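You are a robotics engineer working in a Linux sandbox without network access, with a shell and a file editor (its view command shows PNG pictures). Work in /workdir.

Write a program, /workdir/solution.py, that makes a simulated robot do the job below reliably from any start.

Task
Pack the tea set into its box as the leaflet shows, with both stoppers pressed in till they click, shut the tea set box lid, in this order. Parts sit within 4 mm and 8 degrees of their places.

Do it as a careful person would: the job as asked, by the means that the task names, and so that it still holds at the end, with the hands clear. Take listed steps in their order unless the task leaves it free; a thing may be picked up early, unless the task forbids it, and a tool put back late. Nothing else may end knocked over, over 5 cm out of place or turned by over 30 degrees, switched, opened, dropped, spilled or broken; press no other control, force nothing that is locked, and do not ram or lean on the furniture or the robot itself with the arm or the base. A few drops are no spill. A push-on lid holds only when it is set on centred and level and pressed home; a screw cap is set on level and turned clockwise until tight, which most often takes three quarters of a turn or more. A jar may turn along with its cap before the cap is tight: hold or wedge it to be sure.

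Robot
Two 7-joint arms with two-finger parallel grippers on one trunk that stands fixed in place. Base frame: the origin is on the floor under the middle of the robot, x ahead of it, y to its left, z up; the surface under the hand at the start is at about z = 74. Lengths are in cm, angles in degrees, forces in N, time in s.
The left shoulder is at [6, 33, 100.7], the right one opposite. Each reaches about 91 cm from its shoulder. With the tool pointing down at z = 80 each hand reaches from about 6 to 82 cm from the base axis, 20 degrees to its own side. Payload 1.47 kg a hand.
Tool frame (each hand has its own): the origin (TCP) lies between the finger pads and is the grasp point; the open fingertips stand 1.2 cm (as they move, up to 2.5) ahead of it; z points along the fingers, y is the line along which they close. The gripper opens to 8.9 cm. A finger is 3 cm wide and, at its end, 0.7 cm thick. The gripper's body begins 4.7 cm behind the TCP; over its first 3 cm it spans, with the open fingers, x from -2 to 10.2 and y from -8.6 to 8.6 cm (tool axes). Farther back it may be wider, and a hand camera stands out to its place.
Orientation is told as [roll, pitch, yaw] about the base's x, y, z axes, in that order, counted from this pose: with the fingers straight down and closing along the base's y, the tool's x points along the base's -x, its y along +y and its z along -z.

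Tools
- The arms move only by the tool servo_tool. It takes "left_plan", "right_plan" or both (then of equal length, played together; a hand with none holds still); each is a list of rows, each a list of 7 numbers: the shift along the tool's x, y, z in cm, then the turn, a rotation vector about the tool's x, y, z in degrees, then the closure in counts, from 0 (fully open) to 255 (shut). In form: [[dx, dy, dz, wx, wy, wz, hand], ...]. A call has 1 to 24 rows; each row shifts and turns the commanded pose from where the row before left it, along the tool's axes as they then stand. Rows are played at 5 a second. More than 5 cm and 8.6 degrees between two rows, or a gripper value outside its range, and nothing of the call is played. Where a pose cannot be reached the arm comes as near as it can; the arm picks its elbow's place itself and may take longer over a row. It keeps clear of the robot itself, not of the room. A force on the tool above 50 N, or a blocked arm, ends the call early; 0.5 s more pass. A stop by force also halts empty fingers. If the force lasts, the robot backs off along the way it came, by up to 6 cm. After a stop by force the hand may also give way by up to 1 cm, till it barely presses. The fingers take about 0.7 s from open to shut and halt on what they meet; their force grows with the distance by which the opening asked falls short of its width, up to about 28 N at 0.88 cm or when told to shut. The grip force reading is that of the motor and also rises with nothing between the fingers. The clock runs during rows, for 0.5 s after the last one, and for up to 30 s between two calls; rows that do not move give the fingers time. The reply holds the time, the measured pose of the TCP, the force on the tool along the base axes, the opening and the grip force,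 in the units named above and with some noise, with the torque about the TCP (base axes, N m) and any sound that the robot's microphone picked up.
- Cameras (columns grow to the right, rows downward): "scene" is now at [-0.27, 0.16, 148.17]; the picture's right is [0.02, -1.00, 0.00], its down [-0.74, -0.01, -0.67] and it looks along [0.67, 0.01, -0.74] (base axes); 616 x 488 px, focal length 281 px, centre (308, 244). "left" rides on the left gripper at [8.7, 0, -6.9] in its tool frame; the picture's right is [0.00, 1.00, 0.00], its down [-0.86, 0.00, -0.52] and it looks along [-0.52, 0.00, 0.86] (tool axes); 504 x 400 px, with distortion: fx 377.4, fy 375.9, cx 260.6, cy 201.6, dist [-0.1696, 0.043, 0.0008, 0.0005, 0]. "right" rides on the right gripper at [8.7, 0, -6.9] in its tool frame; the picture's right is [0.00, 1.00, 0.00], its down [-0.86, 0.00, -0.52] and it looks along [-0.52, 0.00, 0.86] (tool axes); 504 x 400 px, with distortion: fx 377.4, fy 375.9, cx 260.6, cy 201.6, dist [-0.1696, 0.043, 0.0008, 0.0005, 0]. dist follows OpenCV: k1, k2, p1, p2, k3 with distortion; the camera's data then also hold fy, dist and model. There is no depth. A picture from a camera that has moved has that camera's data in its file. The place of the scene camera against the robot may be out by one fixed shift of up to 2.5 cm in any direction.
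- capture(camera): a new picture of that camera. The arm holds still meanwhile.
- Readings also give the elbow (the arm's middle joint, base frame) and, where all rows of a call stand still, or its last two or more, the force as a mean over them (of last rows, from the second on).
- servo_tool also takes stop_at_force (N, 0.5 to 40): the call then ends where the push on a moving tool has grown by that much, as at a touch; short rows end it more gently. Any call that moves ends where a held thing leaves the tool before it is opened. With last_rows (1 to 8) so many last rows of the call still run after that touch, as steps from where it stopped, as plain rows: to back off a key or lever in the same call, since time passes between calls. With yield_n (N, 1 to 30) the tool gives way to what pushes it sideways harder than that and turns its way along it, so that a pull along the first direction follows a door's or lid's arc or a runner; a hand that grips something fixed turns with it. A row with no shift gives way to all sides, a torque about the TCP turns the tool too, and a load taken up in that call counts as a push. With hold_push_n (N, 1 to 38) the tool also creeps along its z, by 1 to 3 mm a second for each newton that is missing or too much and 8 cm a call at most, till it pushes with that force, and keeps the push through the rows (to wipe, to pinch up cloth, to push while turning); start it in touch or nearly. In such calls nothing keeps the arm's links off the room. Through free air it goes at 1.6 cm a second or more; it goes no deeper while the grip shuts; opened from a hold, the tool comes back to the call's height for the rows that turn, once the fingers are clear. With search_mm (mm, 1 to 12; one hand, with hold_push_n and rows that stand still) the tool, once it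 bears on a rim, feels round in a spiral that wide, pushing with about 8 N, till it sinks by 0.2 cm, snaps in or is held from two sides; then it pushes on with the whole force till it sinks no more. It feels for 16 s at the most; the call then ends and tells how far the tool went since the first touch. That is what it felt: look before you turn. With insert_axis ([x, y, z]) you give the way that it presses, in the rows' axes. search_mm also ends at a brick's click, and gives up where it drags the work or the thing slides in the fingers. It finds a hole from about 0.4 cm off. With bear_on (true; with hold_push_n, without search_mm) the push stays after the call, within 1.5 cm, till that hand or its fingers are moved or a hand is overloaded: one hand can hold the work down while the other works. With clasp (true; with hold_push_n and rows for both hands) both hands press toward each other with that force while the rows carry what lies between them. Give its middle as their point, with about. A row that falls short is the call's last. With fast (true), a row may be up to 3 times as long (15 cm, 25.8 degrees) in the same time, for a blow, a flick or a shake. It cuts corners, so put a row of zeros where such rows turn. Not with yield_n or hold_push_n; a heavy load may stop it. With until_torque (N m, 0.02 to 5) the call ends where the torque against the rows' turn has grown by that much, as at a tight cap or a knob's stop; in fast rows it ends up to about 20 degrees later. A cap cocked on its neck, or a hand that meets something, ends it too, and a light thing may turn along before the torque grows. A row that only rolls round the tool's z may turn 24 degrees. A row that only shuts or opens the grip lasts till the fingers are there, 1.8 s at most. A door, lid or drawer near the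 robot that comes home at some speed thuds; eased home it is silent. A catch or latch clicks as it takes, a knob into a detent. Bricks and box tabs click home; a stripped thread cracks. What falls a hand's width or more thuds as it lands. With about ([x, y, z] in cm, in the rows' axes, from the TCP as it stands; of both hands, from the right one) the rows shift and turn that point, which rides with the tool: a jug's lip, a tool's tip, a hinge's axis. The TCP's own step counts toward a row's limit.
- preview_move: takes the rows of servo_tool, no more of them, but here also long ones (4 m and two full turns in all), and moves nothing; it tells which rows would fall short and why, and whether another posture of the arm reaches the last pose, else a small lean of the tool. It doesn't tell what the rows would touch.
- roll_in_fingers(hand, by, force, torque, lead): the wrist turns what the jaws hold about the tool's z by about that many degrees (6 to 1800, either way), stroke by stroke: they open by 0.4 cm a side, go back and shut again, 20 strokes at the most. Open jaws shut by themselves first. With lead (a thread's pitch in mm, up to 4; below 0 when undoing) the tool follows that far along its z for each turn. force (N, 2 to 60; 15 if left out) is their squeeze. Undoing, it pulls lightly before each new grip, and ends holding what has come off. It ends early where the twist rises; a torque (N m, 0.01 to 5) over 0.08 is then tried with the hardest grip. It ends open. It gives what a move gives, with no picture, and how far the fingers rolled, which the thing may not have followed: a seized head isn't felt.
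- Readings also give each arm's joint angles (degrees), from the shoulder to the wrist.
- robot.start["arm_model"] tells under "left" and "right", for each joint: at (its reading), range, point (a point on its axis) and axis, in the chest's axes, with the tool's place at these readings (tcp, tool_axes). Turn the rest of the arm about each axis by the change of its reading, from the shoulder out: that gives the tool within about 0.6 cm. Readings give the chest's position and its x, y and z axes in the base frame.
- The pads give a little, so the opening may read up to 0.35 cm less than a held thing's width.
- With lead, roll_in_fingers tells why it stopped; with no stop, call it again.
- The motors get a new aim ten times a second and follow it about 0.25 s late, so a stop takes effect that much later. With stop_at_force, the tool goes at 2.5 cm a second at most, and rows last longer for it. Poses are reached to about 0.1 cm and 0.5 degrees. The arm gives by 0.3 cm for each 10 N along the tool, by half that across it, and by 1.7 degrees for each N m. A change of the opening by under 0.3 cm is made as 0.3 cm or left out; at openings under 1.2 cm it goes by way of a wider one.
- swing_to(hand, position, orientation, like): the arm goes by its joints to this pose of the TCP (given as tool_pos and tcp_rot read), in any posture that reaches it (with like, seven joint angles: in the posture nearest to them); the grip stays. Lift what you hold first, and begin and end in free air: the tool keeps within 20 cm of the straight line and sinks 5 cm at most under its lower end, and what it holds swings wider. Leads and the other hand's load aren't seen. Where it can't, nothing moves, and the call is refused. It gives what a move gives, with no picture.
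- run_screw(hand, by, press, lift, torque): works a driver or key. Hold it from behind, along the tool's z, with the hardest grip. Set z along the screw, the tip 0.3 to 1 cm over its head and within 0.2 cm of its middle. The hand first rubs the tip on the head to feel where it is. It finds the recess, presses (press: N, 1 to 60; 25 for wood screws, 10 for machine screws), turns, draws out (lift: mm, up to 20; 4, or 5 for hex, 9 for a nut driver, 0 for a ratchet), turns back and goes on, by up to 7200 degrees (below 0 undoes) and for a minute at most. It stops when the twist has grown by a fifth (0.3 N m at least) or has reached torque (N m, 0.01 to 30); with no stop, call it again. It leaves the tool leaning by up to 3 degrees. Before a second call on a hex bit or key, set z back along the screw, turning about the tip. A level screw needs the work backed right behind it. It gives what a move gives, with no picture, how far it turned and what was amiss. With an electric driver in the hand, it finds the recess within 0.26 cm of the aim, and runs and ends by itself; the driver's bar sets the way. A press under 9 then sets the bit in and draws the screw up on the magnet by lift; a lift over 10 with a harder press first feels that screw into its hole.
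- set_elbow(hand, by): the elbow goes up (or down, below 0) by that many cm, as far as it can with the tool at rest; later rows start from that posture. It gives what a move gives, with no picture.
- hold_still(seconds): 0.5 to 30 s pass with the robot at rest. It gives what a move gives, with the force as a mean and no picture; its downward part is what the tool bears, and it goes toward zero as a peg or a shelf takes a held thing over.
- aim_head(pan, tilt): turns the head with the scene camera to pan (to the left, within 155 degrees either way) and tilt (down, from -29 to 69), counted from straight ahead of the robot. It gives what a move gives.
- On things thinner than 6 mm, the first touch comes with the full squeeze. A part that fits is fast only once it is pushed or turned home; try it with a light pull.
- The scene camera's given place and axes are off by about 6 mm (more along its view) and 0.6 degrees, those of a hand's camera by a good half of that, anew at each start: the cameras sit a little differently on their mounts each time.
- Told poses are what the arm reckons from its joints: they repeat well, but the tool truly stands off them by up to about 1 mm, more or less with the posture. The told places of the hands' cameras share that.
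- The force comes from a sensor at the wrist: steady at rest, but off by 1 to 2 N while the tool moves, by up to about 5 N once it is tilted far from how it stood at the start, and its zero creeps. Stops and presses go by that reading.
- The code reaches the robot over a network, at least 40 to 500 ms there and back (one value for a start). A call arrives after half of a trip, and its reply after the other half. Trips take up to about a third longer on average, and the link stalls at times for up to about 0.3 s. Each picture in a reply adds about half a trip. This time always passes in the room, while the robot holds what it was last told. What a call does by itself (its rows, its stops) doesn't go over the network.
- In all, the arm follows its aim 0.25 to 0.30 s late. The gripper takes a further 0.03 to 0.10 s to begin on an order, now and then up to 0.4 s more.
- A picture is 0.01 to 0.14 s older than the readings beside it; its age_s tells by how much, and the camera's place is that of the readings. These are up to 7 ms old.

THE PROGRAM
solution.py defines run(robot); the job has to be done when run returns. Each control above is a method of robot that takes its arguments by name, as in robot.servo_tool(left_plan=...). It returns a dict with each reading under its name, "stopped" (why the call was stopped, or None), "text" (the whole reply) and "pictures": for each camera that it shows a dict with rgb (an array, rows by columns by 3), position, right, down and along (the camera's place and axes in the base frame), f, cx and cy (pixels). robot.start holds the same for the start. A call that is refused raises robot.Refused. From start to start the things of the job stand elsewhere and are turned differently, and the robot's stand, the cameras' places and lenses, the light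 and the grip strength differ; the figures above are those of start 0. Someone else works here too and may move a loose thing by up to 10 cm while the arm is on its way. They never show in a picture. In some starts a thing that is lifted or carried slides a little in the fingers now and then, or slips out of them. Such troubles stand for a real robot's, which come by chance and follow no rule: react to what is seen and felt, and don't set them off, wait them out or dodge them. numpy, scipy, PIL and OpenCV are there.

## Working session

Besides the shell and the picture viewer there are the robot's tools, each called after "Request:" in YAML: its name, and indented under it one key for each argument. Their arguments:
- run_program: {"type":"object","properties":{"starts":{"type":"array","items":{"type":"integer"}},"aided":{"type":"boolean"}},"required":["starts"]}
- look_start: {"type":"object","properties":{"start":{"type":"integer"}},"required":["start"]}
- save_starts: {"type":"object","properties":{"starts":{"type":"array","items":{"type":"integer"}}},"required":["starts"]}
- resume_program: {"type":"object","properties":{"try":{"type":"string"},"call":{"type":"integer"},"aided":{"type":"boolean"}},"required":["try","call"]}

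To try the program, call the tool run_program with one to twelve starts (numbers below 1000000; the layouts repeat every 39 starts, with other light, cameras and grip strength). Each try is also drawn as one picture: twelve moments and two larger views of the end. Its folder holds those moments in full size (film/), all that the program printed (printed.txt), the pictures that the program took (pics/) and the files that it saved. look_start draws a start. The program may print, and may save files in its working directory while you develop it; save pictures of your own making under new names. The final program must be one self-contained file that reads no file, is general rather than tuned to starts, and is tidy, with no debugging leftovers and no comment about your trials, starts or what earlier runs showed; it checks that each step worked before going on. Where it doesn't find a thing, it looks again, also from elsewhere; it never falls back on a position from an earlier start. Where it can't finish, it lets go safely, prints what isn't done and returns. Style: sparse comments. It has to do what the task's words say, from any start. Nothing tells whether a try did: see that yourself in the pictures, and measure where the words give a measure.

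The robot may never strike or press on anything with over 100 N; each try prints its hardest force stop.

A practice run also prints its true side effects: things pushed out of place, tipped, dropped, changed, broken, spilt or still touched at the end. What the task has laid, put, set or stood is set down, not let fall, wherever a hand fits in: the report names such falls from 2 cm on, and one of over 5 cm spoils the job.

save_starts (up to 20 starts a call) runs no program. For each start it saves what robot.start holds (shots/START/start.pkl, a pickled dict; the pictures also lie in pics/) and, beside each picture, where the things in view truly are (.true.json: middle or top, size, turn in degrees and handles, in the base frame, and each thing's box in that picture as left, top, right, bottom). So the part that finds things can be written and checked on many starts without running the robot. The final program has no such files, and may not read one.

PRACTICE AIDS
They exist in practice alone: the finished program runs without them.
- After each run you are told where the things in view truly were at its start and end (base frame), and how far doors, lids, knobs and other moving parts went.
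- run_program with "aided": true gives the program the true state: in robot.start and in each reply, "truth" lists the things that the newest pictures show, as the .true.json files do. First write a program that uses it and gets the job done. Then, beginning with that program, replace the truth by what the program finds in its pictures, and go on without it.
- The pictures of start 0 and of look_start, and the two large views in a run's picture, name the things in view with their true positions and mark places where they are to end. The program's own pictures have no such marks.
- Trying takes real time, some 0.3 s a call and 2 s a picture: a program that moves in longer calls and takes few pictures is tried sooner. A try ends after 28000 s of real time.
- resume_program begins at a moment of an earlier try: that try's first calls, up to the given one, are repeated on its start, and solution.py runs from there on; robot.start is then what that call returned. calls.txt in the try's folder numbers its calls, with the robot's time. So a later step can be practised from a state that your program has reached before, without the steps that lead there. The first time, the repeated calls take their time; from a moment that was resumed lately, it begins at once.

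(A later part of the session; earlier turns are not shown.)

Request:
run_program:
  starts: [2]
  aided: true

```text
start 2: the program ran to its end; ended at 8 s after 5 calls; force stops 0; side effects: none; picture: runs/016_start2/film.png
truly, at the start (base frame, cm): tea set box middle [46.8, -1.5, 75.8], turned -91.0 degrees; celadon pot middle [65.6, 35.8, 76.4], turned 66.0 degrees; celadon pot lid middle [45.3, 22.4, 75.4], turned -139.0 degrees; celadon pitcher middle [50.4, -27.3, 76.6], turned 12.0 degrees; celadon strainer middle [54.6, -38.3, 75.2], turned -61.0 degrees; small caddy middle [47.2, 30.1, 76.5], turned 95.0 degrees; small caddy middle [39.3, -27.6, 76.5], turned 48.0 degrees; celadon cup middle [64.5, 23.0, 75.5], turned 77.0 degrees; celadon cup middle [34.2, 27.4, 75.5], turned 54.0 degrees; celadon cup middle [29.5, 11.0, 75.5], turned 42.0 degrees; celadon cup middle [29.7, -14.4, 75.5], turned 92.0 degrees; celadon cup middle [40.1, -47.5, 75.5], turned -106.0 degrees; celadon cup middle [44.5, -38.2, 75.5], turned 66.0 degrees; clay tea pet middle [31.6, 35.9, 75.4], turned 138.0 degrees; clay lid rest middle [33.3, -39.2, 75.3], turned -125.0 degrees; bamboo scoop middle [62.5, -32.8, 74.7], turned -91.0 degrees
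truly, at the end (base frame, cm): tea set box middle [46.8, -1.5, 75.8], turned -91.0 degrees; celadon pot middle [65.6, 35.8, 76.4], turned 66.0 degrees; celadon pot lid middle [45.3, 22.4, 75.4], turned -139.0 degrees; celadon pitcher middle [50.4, -27.3, 76.6], turned 12.0 degrees; celadon strainer middle [54.6, -38.3, 75.2], turned -61.0 degrees; small caddy middle [47.2, 30.1, 76.5], turned 95.0 degrees; small caddy middle [39.3, -27.6, 76.5], turned 48.0 degrees; celadon cup middle [64.5, 23.0, 75.5], turned 77.0 degrees; celadon cup middle [34.2, 27.4, 75.5], turned 54.0 degrees; celadon cup middle [29.5, 11.0, 75.5], turned 42.0 degrees; celadon cup middle [29.7, -14.4, 75.5], turned 92.0 degrees; celadon cup middle [40.1, -47.5, 75.5], turned -106.0 degrees; celadon cup middle [44.5, -38.2, 75.5], turned 66.0 degrees; clay tea pet middle [31.6, 35.9, 75.4], turned 138.0 degrees; clay lid rest middle [33.3, -39.2, 75.3], turned -125.0 degrees; bamboo scoop middle [62.5, -32.8, 74.7], turned -91.0 degrees
ceback (most recent call last):
  File "solution.py", line 1767, in run
    try: _run0(_Robot(robot))
         ~~~~~^^^^^^^^^^^^^^^
  File "solution.py", line 1708, in run
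    Packer(robot).work()
    ~~~~~~~~~~~~~~~~~~^^
  File "solution.py", line 1687, in work
    self.prepare()
    ~~~~~~~~~~~~^^
  File "solution.py", line 1341, in prepare
    views += self.calibrate(arm)
             ~~~~~~~~~~~~~~^^^^^
  File "solution.py", line 1755, in w
    r = f(self, *a, **k); _say('  ##', name, show(self, a, r)); return r
  File "solution.py", line 1372, in calibrate
    raise Mishap(f'the {arm.side} camera could not make out the box')
<run_path>.Mishap: the left camera could not make out the box

calls 5 pics 3 cpu 1
```

```bash
cd /workdir; sed -i 's/gap = np.full(centres.shape\[:-1\], 99.0)/gap = np.full(centres.shape[:-1], np.inf)/' src/e_world.py; dev/build.sh; wc -l src/*
```

```text
  274 src/a_models.py
  177 src/b_arm.py
  336 src/c_vision.py
   68 src/d_scene.py
  153 src/e_world.py
  254 src/f_plan.py
  446 src/g_job.py
 1708 total
```

Request:
run_program:
  starts: [2]
  aided: true

```text
start 2: the program ran to its end; ended at 28 s after 17 calls; force stops 0; side effects: none; picture: runs/017_start2/film.png
truly, at the start (base frame, cm): tea set box middle [46.8, -1.5, 75.8], turned -91.0 degrees; celadon pot middle [65.6, 35.8, 76.4], turned 66.0 degrees; celadon pot lid middle [45.3, 22.4, 75.4], turned -139.0 degrees; celadon pitcher middle [50.4, -27.3, 76.6], turned 12.0 degrees; celadon strainer middle [54.6, -38.3, 75.2], turned -61.0 degrees; small caddy middle [47.2, 30.1, 76.5], turned 95.0 degrees; small caddy middle [39.3, -27.6, 76.5], turned 48.0 degrees; celadon cup middle [64.5, 23.0, 75.5], turned 77.0 degrees; celadon cup middle [34.2, 27.4, 75.5], turned 54.0 degrees; celadon cup middle [29.5, 11.0, 75.5], turned 42.0 degrees; celadon cup middle [29.7, -14.4, 75.5], turned 92.0 degrees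; celadon cup middle [40.1, -47.5, 75.5], turned -106.0 degrees; celadon cup middle [44.5, -38.2, 75.5], turned 66.0 degrees; clay tea pet middle [31.6, 35.9, 75.4], turned 138.0 degrees; clay lid rest middle [33.3, -39.2, 75.3], turned -125.0 degrees; bamboo scoop middle [62.5, -32.8, 74.7], turned -91.0 degrees
truly, at the end (base frame, cm): tea set box middle [46.8, -1.5, 75.8], turned -91.0 degrees; celadon pot middle [65.6, 35.8, 76.4], turned 66.0 degrees; celadon pot lid middle [45.3, 22.4, 75.4], turned -139.0 degrees; celadon pitcher middle [50.4, -27.3, 76.6], turned 12.0 degrees; celadon strainer middle [54.6, -38.3, 75.2], turned -61.0 degrees; small caddy middle [47.2, 30.1, 76.5], turned 95.0 degrees; small caddy middle [39.3, -27.6, 76.5], turned 48.0 degrees; celadon cup middle [64.5, 23.0, 75.5], turned 77.0 degrees; celadon cup middle [34.2, 27.4, 75.5], turned 54.0 degrees; celadon cup middle [29.5, 11.0, 75.5], turned 42.0 degrees; celadon cup middle [29.7, -14.4, 75.5], turned 92.0 degrees; celadon cup middle [40.1, -47.5, 75.5], turned -106.0 degrees; celadon cup middle [44.5, -38.2, 75.5], turned 66.0 degrees; clay tea pet middle [31.6, 35.9, 75.4], turned 138.0 degrees; clay lid rest middle [33.3, -39.2, 75.3], turned -125.0 degrees; bamboo scoop middle [62.5, -32.8, 74.7], turned -91.0 degrees
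ceback (most recent call last):
  File "solution.py", line 1767, in run
    try: _run0(_Robot(robot))
         ~~~~~^^^^^^^^^^^^^^^
  File "solution.py", line 1708, in run
    Packer(robot).work()
    ~~~~~~~~~~~~~~~~~~^^
  File "solution.py", line 1687, in work
    self.prepare()
    ~~~~~~~~~~~~^^
  File "solution.py", line 1341, in prepare
    views += self.calibrate(arm)
             ~~~~~~~~~~~~~~^^^^^
  File "solution.py", line 1755, in w
    r = f(self, *a, **k); _say('  ##', name, show(self, a, r)); return r
  File "solution.py", line 1372, in calibrate
    raise Mishap(f'the {arm.side} camera could not make out the box')
<run_path>.Mishap: the left camera could not make out the box

calls 17 pics 9 cpu 2
```

```bash
cd /workdir; cat runs/017*/trace.txt | head -30 | cut -c1-200; python3 dev/mk.py 017 4 0.6 0:9
```

```text
1 3 r prepare>swing 0 [ 28.01 -48.03 112.  ] [  0.   10.2 170.1] F [0.5 0.  0. ] o 8.87 0.1 J3 -1 
2 PIC 0 right prepare>look
3 7 l prepare>swing 0 [ 28.01  48.04 111.94] [   0.    10.  -169.8] F [ 0.6 -0.3  0. ] o 8.87 0.1 J3 -1 
4 PIC 1 left prepare>look
5 PIC 2 scene prepare>look_from_head
6 12 l prepare>calibrate>travel>go 13 [ 49.41   0.59 103.08] [  -0.1   14.7 -147. ] F [0.3 0.2 0. ] o 8.87 0.2 J3 91 
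7 PIC 3 left prepare>calibrate>look>look
    calibrate box agree 1.00 d [-0.28 -1.76 -0.09] rot [0.  0.  0.1]
8 18 l prepare>calibrate>travel>go 23 [45.52  0.15 88.61] [ 0.1 14.5 31.9] F [ 0.3 -0.1  0.5] o 8.87 0.0 J3 132 
9 PIC 4 left prepare>calibrate>look>look
    calibrate box agree 0.00 d [ 0.06 -1.2   0.  ] rot [0. 0. 0.]
10 21 l prepare>calibrate>travel>go 4 [ 40.6    0.61 100.02] [-0.1 15.4 35.8] F [ 0.  -0.2  0.4] o 8.87 0.0 J3 126 
11 PIC 5 left prepare>calibrate>look>look
    calibrate box agree 0.00 d [ 0.06 -1.2   0.  ] rot [0. 0. 0.]
12 23 l prepare>calibrate>travel>go 4 [44.4  -0.38 88.38] [ 0.1 -0.1 34.7] F [ 0.2 -0.1  0.2] o 8.87 0.0 J3 129 
13 PIC 6 left prepare>calibrate>look>look
    calibrate box agree 0.00 d [ 0.06 -1.2   0.  ] rot [0. 0. 0.]
14 26 l prepare>calibrate>travel>go 5 [51.42  7.95 96.94] [ 0.  30.8 35.3] F [ 0.  -0.4  0.3] o 8.87 0.0 J3 135 
15 PIC 7 left prepare>calibrate>look>look
    calibrate box agree 0.00 d [ 0.06 -1.2   0.  ] rot [0. 0. 0.]
16 28 l prepare>calibrate>travel>go 3 [ 44.72   4.7  102.92] [-0.1 31.1 33.4] F [-0.3 -0.4  0.5] o 8.87 0.1 J3 132 
17 PIC 8 left prepare>calibrate>look>look
    calibrate box agree 0.00 d [ 0.06 -1.2   0.  ] rot [0. 0. 0.]
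Traceback (most recent call last):
  File "solution.py", line 1767, in run
    try: _run0(_Robot(robot))
         ~~~~~^^^^^^^^^^^^^^^
  File "solution.py", line 1708, in run
    Packer(robot).work()
    ~~~~~~~~~~~~~~~~~~^^
9
```

View /workdir/dev/v.png

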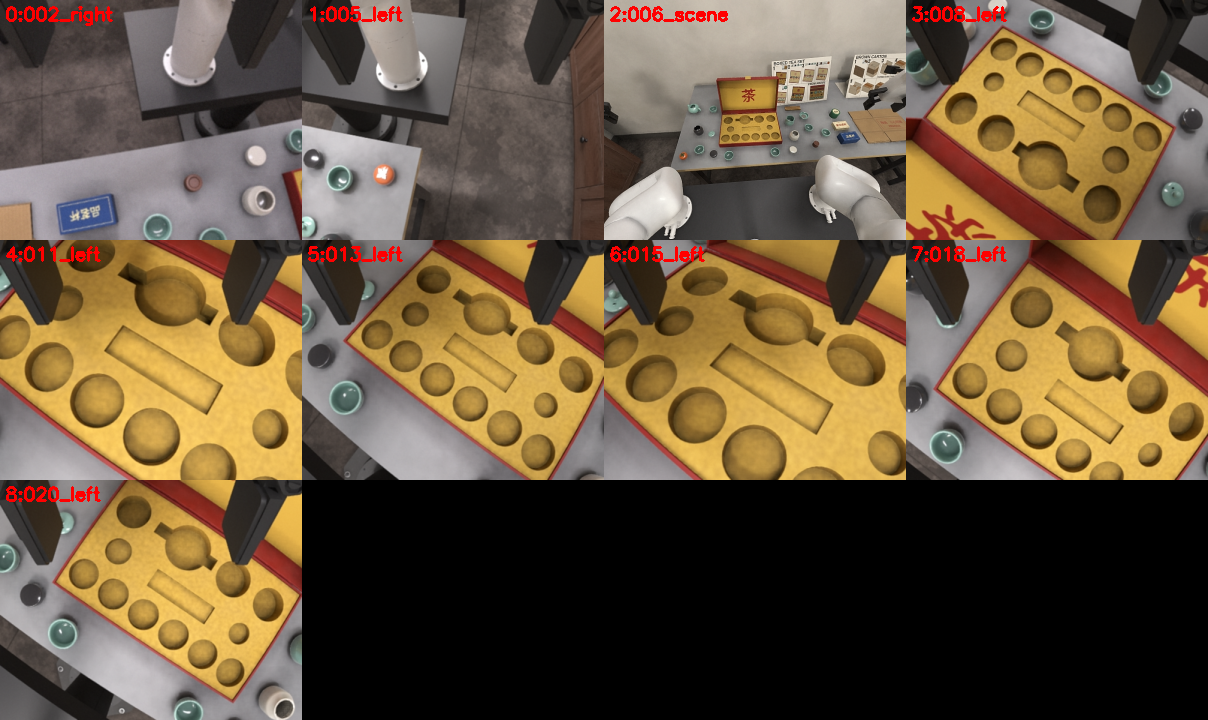

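```bash
cd /workdir; python3 - <<'E'
p='/workdir/src/d_scene.py';s=open(p).read()
s=s.replace("(0, FOAM - 0.02))","(0, FOAM - 0.7))").replace('def box_solids(box, angle):\n','def box_solids(box, angle):\n    """What of the box blocks the view."""\n')
open(p,'w').write(s)
p='/workdir/src/e_world.py';s=open(p).read()
s=s.replace("""            ((HALF_X - 0.4, HALF_X), (-HALF_Y, HALF_Y)))]
""","""            ((HALF_X - 0.4, HALF_X), (-HALF_Y, HALF_Y)))]
        foam = cuboid(self.box, (-HALF_X, HALF_X), (-HALF_Y, HALF_Y), (0, FOAM))
""").replace("self.solids() + self.room + rim:","self.solids()[1:] + self.room + rim + [foam]:")
open(p,'w').write(s)
p='/workdir/src/a_models.py';s=open(p).read()
s=s.replace("    border = rectangle(0.35 - HALF_X, HALF_X - 0.35, 0.35 - HALF_Y, HALF_Y - 0.35, FOAM)\n","")
open(p,'w').write(s)
p='/workdir/dev/trace.py';s=open(p).read()
s=s.replace("'J3 %.0f' % out[h + '_joint angles'][2]","'J', np.round(out[h + '_joint angles']).astype(int), 'E', _elbow(h, out)")
s=s.replace("class _Robot:","""def _elbow(h, out):
    a = copy.copy(next(a for a in _P.arms if a.side == h)); a.reading = out
    return np.round(out[h + '_elbow'] - a.chain.forward(a.chain.solve(a.state[None])[0])[2][0, 3]).astype(int)
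class _Robot:""").replace("format_exc()[-700:]","format_exc()[-350:]")
open(p,'w').write(s)
E
dev/build.sh
```

```text
(no output)
```

Request:
run_program:
  starts: [2]
  aided: true

```text
start 2: the program ran to its end; ended at 1443 s after 603 calls; force stops 1, the hardest at 50 N; side effects: none; picture: runs/018_start2/film.png
truly, at the start (base frame, cm): tea set box middle [46.8, -1.5, 75.8], turned -91.0 degrees; celadon pot middle [65.6, 35.8, 76.4], turned 66.0 degrees; celadon pot lid middle [45.3, 22.4, 75.4], turned -139.0 degrees; celadon pitcher middle [50.4, -27.3, 76.6], turned 12.0 degrees; celadon strainer middle [54.6, -38.3, 75.2], turned -61.0 degrees; small caddy middle [47.2, 30.1, 76.5], turned 95.0 degrees; small caddy middle [39.3, -27.6, 76.5], turned 48.0 degrees; celadon cup middle [64.5, 23.0, 75.5], turned 77.0 degrees; celadon cup middle [34.2, 27.4, 75.5], turned 54.0 degrees; celadon cup middle [29.5, 11.0, 75.5], turned 42.0 degrees; celadon cup middle [29.7, -14.4, 75.5], turned 92.0 degrees; celadon cup middle [40.1, -47.5, 75.5], turned -106.0 degrees; celadon cup middle [44.5, -38.2, 75.5], turned 66.0 degrees; clay tea pet middle [31.6, 35.9, 75.4], turned 138.0 degrees; clay lid rest middle [33.3, -39.2, 75.3], turned -125.0 degrees; bamboo scoop middle [62.5, -32.8, 74.7], turned -91.0 degrees
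truly, at the end (base frame, cm): tea set box middle [44.1, -7.6, 75.8], turned -99.0 degrees; celadon pot middle [65.6, 35.8, 76.4], turned 66.0 degrees; celadon pot lid middle [45.3, 22.4, 75.4], turned -139.0 degrees; celadon pitcher middle [49.7, -29.9, 76.6], turned 12.0 degrees; celadon strainer middle [54.6, -38.3, 75.2], turned -61.0 degrees; small caddy middle [53.5, 12.5, 76.5], turned 102.0 degrees; celadon cup middle [64.5, 23.0, 75.5], turned 77.0 degrees; celadon cup middle [34.2, 27.4, 75.5], turned 54.0 degrees; celadon cup middle [29.5, 11.0, 75.5], turned 42.0 degrees; celadon cup middle [28.9, -15.0, 75.5], turned 67.0 degrees; celadon cup middle [40.1, -47.5, 75.5], turned -106.0 degrees; celadon cup middle [44.5, -38.2, 75.5], turned 66.0 degrees; clay tea pet middle [31.6, 35.9, 75.4], turned 138.0 degrees; clay lid rest middle [33.3, -39.2, 75.3], turned -125.0 degrees; bamboo scoop middle [62.5, -32.8, 74.7], turned -91.0 degrees; caddy stopper middle [31.6, 19.6, 75.1], turned -6.0 degrees
[90] the white caddy does not go into its place; looking again
[123] swinging the lid was stopped: stopped in row 5 (right hand): the force on the tool passed its limit at 50 N (the readings are from after the stop); the commanded pose is now the measured one; looking again
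[226] no white caddy was found; looking again
[355] no white caddy was found; looking again
[500] no white caddy was found; looking again
[524] the black caddy does not go into its place; looking again
[594] the right hand did not arrive: None; looking again
[595] the right hand did not arrive: None; looking again
[596] the right hand did not arrive: None; looking again
[599] the right hand did not arrive: None; looking again
[600] the right hand did not arrive: None; looking again
[601] the right hand did not arrive: None; looking again
ution.py", line 1724, in call
    out = getattr(s.r, name)(**k); s.n += 1; s.clock = out.get('clock', s.clock)
           ~~~~~~~~~~~~^^
Refused: it found no way there; nothing moved

calls 602 pics 192 cpu 157
```

```bash
cd /workdir; grep -n "##" runs/018*/trace.txt | head -24 | cut -c1-220; awk '$1+0>=6 && $1+0<=14' runs/018*/trace.txt | grep -v PIC | cut -c1-220;  sed -n '/reach_for (/,/!!/p' runs/018*/trace.txt | head -32 | cut -c1-200
```

```text
18:  ## calibrate (array([-0.13,  0.33, -0.27, -0.17, -0.14,  0.03]), array([-0.02, -0.01], dtype=float32), array([46.76, -1.59, 74.  ]), -90.75)
33:  ## calibrate (array([ 0.  , -0.2 ,  0.66,  0.27, -0.21, -0.06]), array([-0.05, -0.03], dtype=float32), array([47.08, -1.42, 74.  ]), -90.82)
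34:  ## note missing white caddy,black caddy,pitcher,pot,white stopper,strainer,lid rest,scoop,tea pet,cup,cup,cup,cup,cup,cup | extra 
35:  ## note missing white caddy,black caddy,pitcher,pot,white stopper,strainer,lid rest,scoop,tea pet,cup,cup,cup,cup,cup,cup | extra 
36:  ## note missing white caddy,black caddy,pitcher,pot,strainer,lid rest,scoop,tea pet,cup,cup,cup,cup | extra 
37:  ## note missing white caddy,black caddy,pitcher,pot,strainer,lid rest,scoop,tea pet,cup,cup,cup,cup | extra 
38:  ## note missing white caddy,black caddy,pitcher,pot,strainer,lid rest,scoop,tea pet,cup,cup,cup,cup | extra 
39:  ## note missing white caddy,black caddy,pitcher,pot,strainer,lid rest,scoop,tea pet,cup,cup,cup,cup | extra 
40:  ## note missing white caddy,black caddy,pitcher,pot,strainer,lid rest,scoop,tea pet,cup,cup,cup,cup | extra 
41:  ## note missing white caddy,black caddy,pitcher,pot,strainer,lid rest,scoop,tea pet,cup,cup,cup,cup | extra 
44:  ## note missing black caddy,pot,scoop,tea pet,cup,cup | extra 
49:  ## note missing black caddy,pot,scoop,tea pet | extra 
52:  ## note missing black caddy,pot,scoop,tea pet | extra 
55:  ## note missing black caddy,pot,scoop,tea pet | extra 
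58:  ## note missing black caddy,pot,scoop | extra 
63:  ## note missing black caddy,pot | extra 
66:  ## note missing black caddy,pot | extra 
70:  ## note missing black caddy,pot | extra 
74:  ## note missing black caddy,pot | extra 
77:  ## note missing black caddy,pot | extra 
81:  ## note missing black caddy,pot | extra 
85:  ## note missing black caddy,pot | extra 
89:  ## note missing black caddy | extra 
92:  ## note missing black caddy | extra 
6 12 l prepare>calibrate>travel>go 13 [ 49.67   0.73 103.13] [  -0.1   14.8 -146.8] F [0.2 0.2 0.2] o 8.87 0.1 J [-72 -39  92  96  28  75  51] E [ -8 -13  -5] 
8 18 l prepare>calibrate>travel>go 23 [45.28  0.1  88.26] [-0.4 14.7 31.9] F [ 0.2 -0.3  0.4] o 8.87 0.0 J [-103  -25  132  108   34   67 -135] E [-4 -6 -1] 
10 22 l prepare>calibrate>travel>go 13 [37.11  9.15 98.  ] [  0.3  44.9 122.6] F [ 0.6 -0.2  0.2] o 8.87 0.1 J [-126   41  160  167   22   11  -44] E [ 3  5 -1] 
12 28 l prepare>calibrate>travel>go 21 [47.58 -1.17 88.54] [  0.   15.2 -78.8] F [ 0.   0.1 -0.1] o 8.87 0.0 J [-111  -31  147   93    7   72  137] E [-4 -4 -1] 
14 33 l calibrate>travel>park>go 14 [ 28.02  48.07 111.82] [   0.    10.4 -170.2] F [0.3 0.  0. ] o 8.87 0.1 J [-120   82  150  127  -45  119   36] E [  2  37 -15] 
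  ## reach_for ('white caddy', array([ 39.07, -27.81,  74.  ]), 0, 'right', array([ 39.07, -27.81,  78.9 , -60.  ,   0.  ]), array([ 52.89, -15.2 ,  79.7 , -60.82,   0.  ]), np.float64(0.0))
71 179 r fill>pack>take>line 2 [ 39.15 -27.82  81.92] [  0.   -0.1 120.1] F [0.1 0.1 0.1] o 6.68 0.1 J [-42 -15  53 155  21  37  53] E [-1  6 -1] 
72 182 r fill>pack>take>line 7 [ 39.01 -27.81  78.89] [  0.1  -0.1 119.6] F [0.2 0.2 0.3] o 6.68 0.0 J [-46  -7  58 156  13  28  60] E [-1  3  0] 
73 183 r fill>pack>take>grip 1 [ 39.02 -27.82  78.92] [  0.1  -0.1 119.6] F [0.  0.3 0.7] o 5.33 22.8 J [-46  -8  57 156  13  28  60] E [0 3 0] 
74 184 r fill>pack>take>line 4 [ 39.07 -27.77  82.88] [  0.    0.  120.1] F [ 0.   0.  -0.8] o 5.33 22.4 J [-42 -18  53 154  23  39  52] E [-1  7 -1] 
75 187 r fill>pack>go 10 [ 52.87 -15.2   83.63] [  0.1   0.3 119.5] F [ 0.1  0.1 -0.7] o 5.33 27.3 J [-30  26  54 118 -28  49 101] E [ 3 -9 -2] 
76 PIC 28 right put>sight_load>look>look
    sight_load white caddy agree 0.64 d [ 0.05 -0.16  0.03] rot [ 0.08 -1.81  0.  ]
    refit_box box agree 0.16 d [ 0.08 -0.26  0.03] rot [ 0.    0.   -0.09]
77 189 r fill>pack>put>line 2 [ 53.15 -15.18  82.79] [  0.1  -2.  118.8] F [ 0.2  0.2 -0.3] o 5.33 27.3 J [-31  29  55 118 -29  49 101] E [  4 -10  -2] 
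78 190 r fill>pack>put>line 1 [ 52.98 -15.24  82.75] [ -0.3  -1.6 119.4] F [ 0.1  0.1 -0.7] o 5.33 27.8 J [-31  28  55 119 -29  48 101] E [  4 -10  -2] 
79 192 r fill>pack>put>line 13 [ 53.01 -15.29  81.62] [  0.2  -1.9 119.4] F [-0.1 -0.2 -0.1] o 5.33 28.1 J [-30  30  53 118 -30  47 102] E [  4 -10  -2] stopped in row 6 (right hand): the force on the
80 194 r fill>pack>put>line 3 [ 53.13 -15.11  83.79] [  0.   -1.9 118.9] F [ 0.1  0.3 -0.8] o 5.33 27.7 J [-31  27  55 118 -27  50 100] E [ 4 -9 -2] 
81 PIC 29 right put>sight_load>look>look
    sight_load white caddy agree 0.93 d [-0.   -0.06  0.2 ] rot [-0.15  2.51  0.  ]
    refit_box box agree 0.30 d [ 0.11 -0.21  0.01] rot [0.   0.   0.04]
82 196 r fill>pack>put>line 2 [ 52.95 -15.    82.55] [ -0.1   0.5 119.2] F [ 0.3  0.6 -0.6] o 5.33 27.4 J [-28  28  53 119 -30  48 103] E [ 4 -9 -2] 
83 197 r fill>pack>put>line 1 [ 53.09 -15.02  82.49] [ -0.2   0.5 119.2] F [ 0.1  0.3 -0.7] o 5.33 28.2 J [-28  28  52 118 -31  48 103] E [ 4 -9 -2] 
84 198 r fill>pack>put>line 12 [ 53.04 -15.03  81.89] [ -0.1   0.5 119.2] F [-0.1 -0.2  0.1] o 5.33 27.7 J [-28  28  52 119 -31  47 104] E [ 4 -9 -2] stopped in row 4 (right hand): the force on the to
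85 200 r fill>pack>put>line 2 [ 52.98 -14.96  83.5 ] [  0.5   0.7 119.2] F [ 0.1  0.1 -0.7] o 5.33 27.2 J [-28  27  53 118 -29  50 102] E [ 4 -9 -2] 
86 PIC 30 right put>sight_load>look>look
    sight_load white caddy agree 0.90 d [-0.01 -0.02  0.04] rot [-0.56  1.22 -0.  ]
    refit_box box agree 0.22 d [ 0.08 -0.2   0.01] rot [ 0.    0.   -0.03]
87 201 r fill>pack>put>line 2 [ 53.07 -14.89  82.46] [  0.    1.7 119.1] F [ 0.1  0.1 -0.9] o 5.33 27.7 J [-27  27  51 118 -31  48 104] E [ 4 -9 -2] 
88 202 r fill>pack>put>line 1 [ 52.96 -14.84  82.56] [ -0.1   1.7 119.1] F [ 0.1  0.3 -0.7] o 5.33 27.5 J [-27  27  52 119 -31  48 104] E [ 4 -9 -2] 
89 204 r fill>pack>put>line 13 [ 53.02 -14.97  81.88] [  0.    1.7 119.1] F [-0.5 -0.3  0.1] o 5.33 27.8 J [-26  28  50 119 -32  47 105] E [ 4 -9 -2] stopped in row 5 (right hand): the force on the to
90 206 r fill>pack>put>line 2 [ 52.95 -14.82  83.43] [  0.2   2.1 119.2] F [ 0.2  0.1 -1. ] o 5.33 27.4 J [-27  26  52 118 -30  49 104] E [ 4 -8 -2] 
!! the white caddy does not go into its place; looking again
  ## reach_for ('black caddy', array([47.17, 30.04, 74.  ]), 0, 'left', array([47.17, 30.04, 78.9 , 60.  ,  0.  ]), array([53.27, 12.2 , 79.7 , 59.18,  0.  ]), np.float64(0.0))
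505 1217 l fill>pack>take>line 2 [47.23 30.03 81.93] [   0.    -0.2 -119.7] F [-0.3  0.   0.7] o 6.64 0.1 J [-102  -14  106  139   22   39   48] E [ 0 -7 -1] 
506 1219 l fill>pack>take>line 7 [47.15 30.04 78.86] [   0.    -0.2 -120.3] F [-0.7  0.   0.9] o 6.64 0.0 J [-111  -20  117  139   31   36   41] E [-1 -9 -1] 
507 1221 l fill>pack>take>grip 1 [47.14 30.03 78.87] [   0.    -0.2 -120.3] F [-0.6  0.1  0.6] o 5.44 26.3 J [-111  -20  117  139   31   36   41] E [-1 -9 -1] 
```

```bash
cd /workdir; grep -E "^[0-9]+ [0-9]+ r .*(go|swing) " runs/018*/trace.txt | awk '{n++; if(n<14||n>108)print}' | sed -E 's/ F \[[^]]*\] o [0-9.]+ [0-9.]+//; s/ [a-z_>]*>(go|swing)/ \1/' | cut -c1-150 | tail -32; cd dev; python3 -c "
from tplan import *
w,arms,pl=setup(2)
for a in arms: print(a.chain.axes[0],np.degrees(a.chain.solve(a.home[None])[0]))"; grep -E "calibrate box" ../runs/018*/trace.txt
```

```text
481 1168 r go 9 [ 39.08 -19.72  98.55] [  0.3  31.1 121.5] J [-46 -72  65 138  35  73  53] E [-11  27 -18] 
483 1172 r go 9 [ 45.01 -54.37  98.56] [ -0.1  30.8 103.6] J [-94 -47  67 138  29  44  32] E [ 9 19 -8] 
485 1174 r go 3 [ 52.65 -55.24  98.63] [ 0.1 30.9 95.2] J [-114  -46   83  120   26   50   46] E [ 8 19 -9] 
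487 1178 r go 9 [ 69.19 -25.84  96.97] [  0.    0.1 122.5] J [-139  -49  119   67   41   86   44] E [ 0 10 -4] 
489 1183 r go 13 [ 28.04 -48.19 111.97] [  0.1  10.  170.3] J [-59 -49  11 132  15  89 -41] E [5 5 0] 
493 1193 r go 6 [ 40.45 -61.54  98.66] [   0.2   31.  -155.9] J [-46 -11  -6 130  35  57 -95] E [0 0 0] 
495 1197 r go 10 [ 66.9  -31.05  93.74] [ -0.2  60.  -97.9] J [ -27   36   13   87   53   77 -120] E [-1 -2  0] 
497 1202 r go 16 [31.63 -3.11 98.59] [  0.   30.8 -14.8] J [   0   -1   35  116   24   86 -136] E [0 0 0] 
499 1205 r go 3 [31.23 -4.03 98.66] [  0.3  31.  -32.1] J [  -2  -10   32  125   33   82 -129] E [-1  2  0] 
501 1211 r go 20 [ 28.01 -48.06 112.02] [ -0.2  10.  170. ] J [-61 -49  12 132  16  89 -42] E [ 6  6 -1] 
533 1271 r go 12 [ 62.52 -26.13  96.97] [ 0.1  0.2 81.4] J [-119  -48   98   88   48   85   77] E [ 1 15 -7] 
535 1275 r go 9 [ 47.22 -27.38  98.62] [ -0.5  31.  135. ] J [-56 -56  65 141  35  50  32] E [ -4  24 -11] 
537 1279 r go 9 [ 68.68 -24.95  97.05] [  0.5   0.3 106.3] J [-136  -51  112   67   46   89   59] E [ 1 11 -5] 
539 1282 r go 6 [ 64.3  -46.26  96.92] [-0.2 -0.3 79.5] J [-146  -49  104   80   48   86   61] E [ 5 13 -6] 
541 1286 r go 12 [ 28.01 -48.18 112.  ] [  0.   10.1 170.1] J [-70 -51  16 131  20  91 -47] E [ 9  7 -1] 
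542 1288 r swing 0 [ 28.02 -48.   111.96] [  0.  10. 170.] J [-37 -48  -1 132   4  86 -27] E [0 0 0] 
546 1298 r go 19 [ 75.   -15.55  98.75] [  0.   14.8 169.9] J [ -4  46  38  59 -36  72  40] E [ 2 -5 -1] 
548 1304 r go 20 [ 27.92 -47.96 111.87] [ -0.1  10.3 169.9] J [-43 -48   2 133   7  86 -31] E [1 1 0] 
553 1319 r go 14 [ 62.13  -1.57 104.13] [ -0.2  35.9 179. ] J [-82 -36 102 102  26  38  18] E [-7 12 -4] 
567 1358 r go 14 [ 27.89 -47.92 111.87] [  0.   10.2 169.9] J [-41 -48   1 133   6  86 -30] E [1 1 0] 
585 1410 r go 11 [ 31.06 -16.29  86.77] [ -0.2  60.3 121.4] J [-28 -43  96 146 -10  62 122] E [-19   7  -8] 
588 1418 r go 21 [ 44.69 -46.95  86.45] [  -0.4   59.9 -136.4] J [-102   55   59  117 -157  -40   63] E [ -7 -20 -14] 
590 1422 r go 7 [ 52.73 -45.82  90.69] [ -0.1  30.9 -96.2] J [ -38   48   16   67 -162  -78   65] E [ 10  -8 -11] 
592 1425 r go 5 [ 61.81 -37.18  90.58] [   0.    31.5 -123.2] J [ -23   43    7   70 -151  -61   92] E [10 -6 -9] 
594 1430 r go 21 [ 36.44 -28.62  90.34] [  0.1   9.  120.3] J [  77   86 -115  138 -111  -94  176] E [ 21  30 -24] 
595 1432 r go 7 [ 36.43 -28.73  90.41] [  0.1   8.9 120.3] J [  77   86 -115  138 -112  -94  175] E [ 21  30 -23] 
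596 1433 r go 3 [ 34.32 -28.3   94.83] [ -0.3  12.3 121.2] J [  81   84 -124  138 -119  -95  176] E [ 23  32 -20] 
597 1435 r go 5 [ 33.75 -26.49  98.65] [  0.   14.9 151.3] J [  93   71 -129  137 -125  -87  155] E [ 20  34 -11] 
599 1438 r go 13 [ 41.61 -31.44  98.08] [  0.   10.9 123.7] J [  67   74 -119  120 -118  -95  176] E [ 23  25 -18] 
600 1439 r go 7 [ 41.78 -31.68  98.11] [ -0.1  11.  123.8] J [  66   74 -118  119 -118  -94  176] E [ 23  24 -18] 
601 1440 r go 7 [ 41.97 -31.89  98.01] [ -0.4  10.5 123.3] J [  66   74 -118  119 -117  -94  176] E [ 23  24 -18] 
602 1443 r go 7 [ 27.91 -48.01 112.  ] [  0.4  10.  170.2] J [  70   32 -139  112 -151  -88  117] E [21 -1  3] 
[ 0.  0. -1.] [[-38.59 -47.65   0.   132.44   4.78  86.43 -28.55]]
[0. 0. 1.] [[-38.66 -47.68   0.   132.43   4.79  86.47 -28.57]]
    calibrate box agree 1.00 d [-0.28 -1.98 -0.41] rot [0.   0.   0.07]
    calibrate box agree 0.99 d [ 0.01 -0.75  0.04] rot [0.   0.   0.03]
    calibrate box agree 1.00 d [0.51 0.42 0.23] rot [ 0.    0.   -0.02]
    calibrate box agree 0.98 d [-0.86  0.06 -0.22] rot [ 0.    0.   -0.01]
    calibrate box agree 0.95 d [-0.02  0.46  0.79] rot [ 0.    0.   -0.09]
    calibrate box agree 0.93 d [ 0.04 -0.85 -0.02] rot [0.   0.   0.11]
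    calibrate box agree 0.90 d [0.4  0.26 0.05] rot [ 0.    0.   -0.15]
    calibrate box agree 0.95 d [-0.89 -0.05 -0.02] rot [0.   0.   0.07]
```

```bash
cd /workdir; cat src/a_models.py src/b_arm.py > solution.py; cat >> solution.py <<'E'
import pickle
def run(robot):
    np.set_printoptions(precision=2, suppress=True, linewidth=200)
    arm = Arm(robot, 'right'); out=[]
    if robot.start['left_tool_pos'][0] == FIRST:
        A=np.array([45,-70,112,-60,10.]);B=np.array([50,0,112,110,30.])
        arm.swing(A); t0=arm.reading['clock']; qa=arm.read('joint angles')
        arm.swing(B); qb=arm.read('joint angles'); print(arm.reading['text'][:300]); print(t0,arm.reading['clock'],qa,qb)
        pickle.dump((robot.start['pictures']['scene'],arm.chain.forward(np.radians(qa+np.linspace(0,1,21)[:,None]*(qb-qa)))[0],A,B),open('sw.pkl','wb'))
        return
    S=np.array([50,-40,100,-30,0.]);arm.swing(S);cmd=tool_frame(S)
    def show(tag):
        E=inverse(cmd)@arm.pose;out.append('%s %.1f %s %s'%(tag,arm.reading['clock'],E[:3,3],Rotation.from_matrix(E[:3,:3]).as_rotvec(degrees=True)))
    def mv(*row,n=1,tag=''):
        nonlocal cmd
        r=np.r_[row,np.zeros(6-len(row))];arm.play([r]*n)
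        for _ in range(n): cmd=cmd@frame(r[:3],r[3:])
        show(str(row)+'x%d'%n)
    show('swung');mv(0);mv(0,n=4)
    mv(0,0,3,n=3);mv(0);mv(0,n=4)
    for k in range(5): mv(.08)
    for k in range(3): mv(-.08)
    for k in range(3): mv(0,.08)
    mv(0,0,.25,n=12);mv(0);mv(0,0,-1,n=3);mv(0,0,.25,n=12)
    for k in range(3): mv(0,0,0,0,0,.4)
    mv(3,3,0,0,0,8,n=4);mv(0);mv(0,n=4)
    open('o.txt','w').write('\n'.join(out))
E
python3 - <<'E'
import pickle
x=pickle.load(open('/workdir/shots/2/start.pkl','rb'))['left_tool_pos'][0]
s=open('/workdir/solution.py').read().replace('FIRST',repr(x));open('/workdir/solution.py','w').write(s)
E
```

```text
(no output)
```

Request:
run_program:
  starts: [2,1]
  aided: true

```text
start 2: the program ran to its end; ended at 8 s after 2 calls; force stops 0; side effects: none; picture: runs/019_start2/film.png
truly, at the start (base frame, cm): tea set box middle [46.8, -1.5, 75.8], turned -91.0 degrees; celadon pot middle [65.6, 35.8, 76.4], turned 66.0 degrees; celadon pot lid middle [45.3, 22.4, 75.4], turned -139.0 degrees; celadon pitcher middle [50.4, -27.3, 76.6], turned 12.0 degrees; celadon strainer middle [54.6, -38.3, 75.2], turned -61.0 degrees; small caddy middle [47.2, 30.1, 76.5], turned 95.0 degrees; small caddy middle [39.3, -27.6, 76.5], turned 48.0 degrees; celadon cup middle [64.5, 23.0, 75.5], turned 77.0 degrees; celadon cup middle [34.2, 27.4, 75.5], turned 54.0 degrees; celadon cup middle [29.5, 11.0, 75.5], turned 42.0 degrees; celadon cup middle [29.7, -14.4, 75.5], turned 92.0 degrees; celadon cup middle [40.1, -47.5, 75.5], turned -106.0 degrees; celadon cup middle [44.5, -38.2, 75.5], turned 66.0 degrees; clay tea pet middle [31.6, 35.9, 75.4], turned 138.0 degrees; clay lid rest middle [33.3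, -39.2, 75.3], turned -125.0 degrees; bamboo scoop middle [62.5, -32.8, 74.7], turned -91.0 degrees
truly, at the end (base frame, cm): tea set box middle [46.8, -1.5, 75.8], turned -91.0 degrees; celadon pot middle [65.6, 35.8, 76.4], turned 66.0 degrees; celadon pot lid middle [45.3, 22.4, 75.4], turned -139.0 degrees; celadon pitcher middle [50.4, -27.3, 76.6], turned 12.0 degrees; celadon strainer middle [54.6, -38.3, 75.2], turned -61.0 degrees; small caddy middle [47.2, 30.1, 76.5], turned 95.0 degrees; small caddy middle [39.3, -27.6, 76.5], turned 48.0 degrees; celadon cup middle [64.5, 23.0, 75.5], turned 77.0 degrees; celadon cup middle [34.2, 27.4, 75.5], turned 54.0 degrees; celadon cup middle [29.5, 11.0, 75.5], turned 42.0 degrees; celadon cup middle [29.7, -14.4, 75.5], turned 92.0 degrees; celadon cup middle [40.1, -47.5, 75.5], turned -106.0 degrees; celadon cup middle [44.5, -38.2, 75.5], turned 66.0 degrees; clay tea pet middle [31.6, 35.9, 75.4], turned 138.0 degrees; clay lid rest middle [33.3, -39.2, 75.3], turned -125.0 degrees; bamboo scoop middle [62.5, -32.8, 74.7], turned -91.0 degrees
clock: 7.4
left_tool_pos: [36.19, 14.98, 121.19]
left_tcp_rot: [0.0, 0.0, 0.1]
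left_wrist_force: [0.1, 0.0, 0.2]
left_moment: [0.0, 0.03, 0.0]
left_opening: 8.87
left_grip_force: 0.1
left_joint angles: [65.6, -20.2, -24.8, 93.7, -8.6, 104.6, -140.0]
left_elbow: [5.69, 39.0, 129.79]
right_tool_pos: [
4.1 7.4 [-40.8   4.2  -1.5  89.6  -2.9  76.5  18. ] [ 22.2  10.2   2.6  84.9  29.8  83.2 -88.6]

start 1: the program ran to its end; ended at 34 s after 27 calls; force stops 0; side effects: none; picture: runs/019_start1/film.png
truly, at the start (base frame, cm): tea set box middle [45.1, -5.3, 75.8], turned -90.0 degrees; celadon pot middle [64.2, 17.1, 76.4], turned 40.0 degrees; celadon pot lid middle [50.9, 24.6, 75.4], turned -2.0 degrees; celadon pitcher middle [51.0, -31.0, 76.6], turned -63.0 degrees; celadon strainer middle [62.3, -32.1, 75.2], turned 54.0 degrees; small caddy middle [31.8, 21.4, 76.5], turned -128.0 degrees; small caddy middle [42.3, -52.3, 76.5], turned 105.0 degrees; celadon cup middle [28.5, -1.1, 75.5], turned -75.0 degrees; celadon cup middle [42.4, 21.4, 75.5], turned -2.0 degrees; celadon cup middle [33.2, 30.4, 75.5], turned -120.0 degrees; celadon cup middle [49.5, -41.4, 75.5], turned 59.0 degrees; celadon cup middle [36.7, -31.0, 75.5], turned 76.0 degrees; celadon cup middle [31.7, -40.0, 75.5], turned 31.0 degrees; clay tea pet middle [67.0, 30.4, 75.4], turned -111.0 degrees; clay lid rest middle [53.6, -49.8, 75.3], turned 173.0 degrees; bamboo scoop middle [62.4, -49.2, 74.7], turned -71.0 degrees
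truly, at the end (base frame, cm): tea set box middle [45.1, -5.3, 75.8], turned -90.0 degrees; celadon pot middle [64.2, 17.1, 76.4], turned 40.0 degrees; celadon pot lid middle [50.9, 24.6, 75.4], turned -2.0 degrees; celadon pitcher middle [51.0, -31.0, 76.6], turned -63.0 degrees; celadon strainer middle [62.3, -32.1, 75.2], turned 54.0 degrees; small caddy middle [31.8, 21.4, 76.5], turned -128.0 degrees; small caddy middle [42.3, -52.3, 76.5], turned 105.0 degrees; celadon cup middle [28.5, -1.1, 75.5], turned -75.0 degrees; celadon cup middle [42.4, 21.4, 75.5], turned -2.0 degrees; celadon cup middle [33.2, 30.4, 75.5], turned -120.0 degrees; celadon cup middle [49.5, -41.4, 75.5], turned 59.0 degrees; celadon cup middle [36.7, -31.0, 75.5], turned 76.0 degrees; celadon cup middle [31.7, -40.0, 75.5], turned 31.0 degrees; clay tea pet middle [67.0, 30.4, 75.4], turned -111.0 degrees; clay lid rest middle [53.6, -49.8, 75.3], turned 173.0 degrees; bamboo scoop middle [62.4, -49.2, 74.7], turned -71.0 degrees
```

```bash
cd /workdir; cat runs/019_start1/o.txt; ls runs/019_start2/film
```

```text
swung 3.9 [0.01 0.04 0.05] [0.1 0.1 0.2]
(0,)x1 4.7 [0.01 0.01 0.  ] [0.1 0.1 0.1]
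(0,)x4 6.2 [0.01 0.02 0.01] [0.1 0.1 0.1]
(0, 0, 3)x3 7.4 [0.   0.02 0.06] [0.  0.  0.1]
(0,)x1 8.2 [-0.01  0.02  0.02] [0.1 0.1 0.1]
(0,)x4 9.6 [-0.01  0.02  0.03] [0.1 0.1 0.1]
(0.08,)x1 10.4 [ 0.01 -0.02  0.04] [0.1 0.1 0.1]
(0.08,)x1 11.2 [-0.06 -0.02  0.02] [0.1 0.1 0.1]
(0.08,)x1 12.0 [-0.02  0.04  0.  ] [0.1 0.1 0.1]
(0.08,)x1 12.8 [-0.01 -0.01  0.03] [0.1 0.1 0.1]
(0.08,)x1 13.6 [ 0.03 -0.05  0.02] [0.1 0.1 0.1]
(-0.08,)x1 14.4 [-0.01 -0.01  0.02] [0.1 0.1 0.1]
(-0.08,)x1 15.2 [-0.01  0.03  0.02] [0.1 0.1 0.1]
(-0.08,)x1 16.1 [0.07 0.02 0.02] [0.1 0.1 0.1]
(0, 0.08)x1 16.9 [-0.02  0.01  0.01] [0.1 0.1 0.1]
(0, 0.08)x1 17.7 [0.01 0.02 0.02] [0.1 0.1 0.1]
(0, 0.08)x1 18.5 [0.03 0.02 0.03] [0.1 0.1 0.1]
(0, 0, 0.25)x12 21.5 [0.01 0.02 0.06] [-0.   0.1  0.1]
(0,)x1 22.3 [0.02 0.01 0.03] [0.1 0.1 0.1]
(0, 0, -1)x3 23.5 [-0.02  0.04  0.03] [0.1 0.1 0.1]
(0, 0, 0.25)x12 26.5 [ 0.03  0.02 -0.04] [0.1 0.1 0.1]
(0, 0, 0, 0, 0, 0.4)x1 27.3 [ 0.03  0.02 -0.05] [0.1 0.1 0.1]
(0, 0, 0, 0, 0, 0.4)x1 28.1 [ 0.03  0.02 -0.04] [ 0.1  0.1 -0.2]
(0, 0, 0, 0, 0, 0.4)x1 28.9 [ 0.03  0.02 -0.04] [ 0.1  0.1 -0.1]
(3, 3, 0, 0, 0, 8)x4 31.1 [-0.05 -0.14 -0.01] [ 0.2  0.1 -0. ]
(0,)x1 32.8 [ 0.02 -0.05 -0.02] [ 0.2  0.1 -0. ]
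(0,)x4 34.2 [ 0.01 -0.07 -0.02] [ 0.2  0.1 -0. ]00_0s.png
01_0s.png
02_0s.png
03_7s.png
04_7s.png
05_7s.png
06_7s.png
07_7s.png
08_7s.png
09_8s.png
10_8s.png
11_8s.png
```

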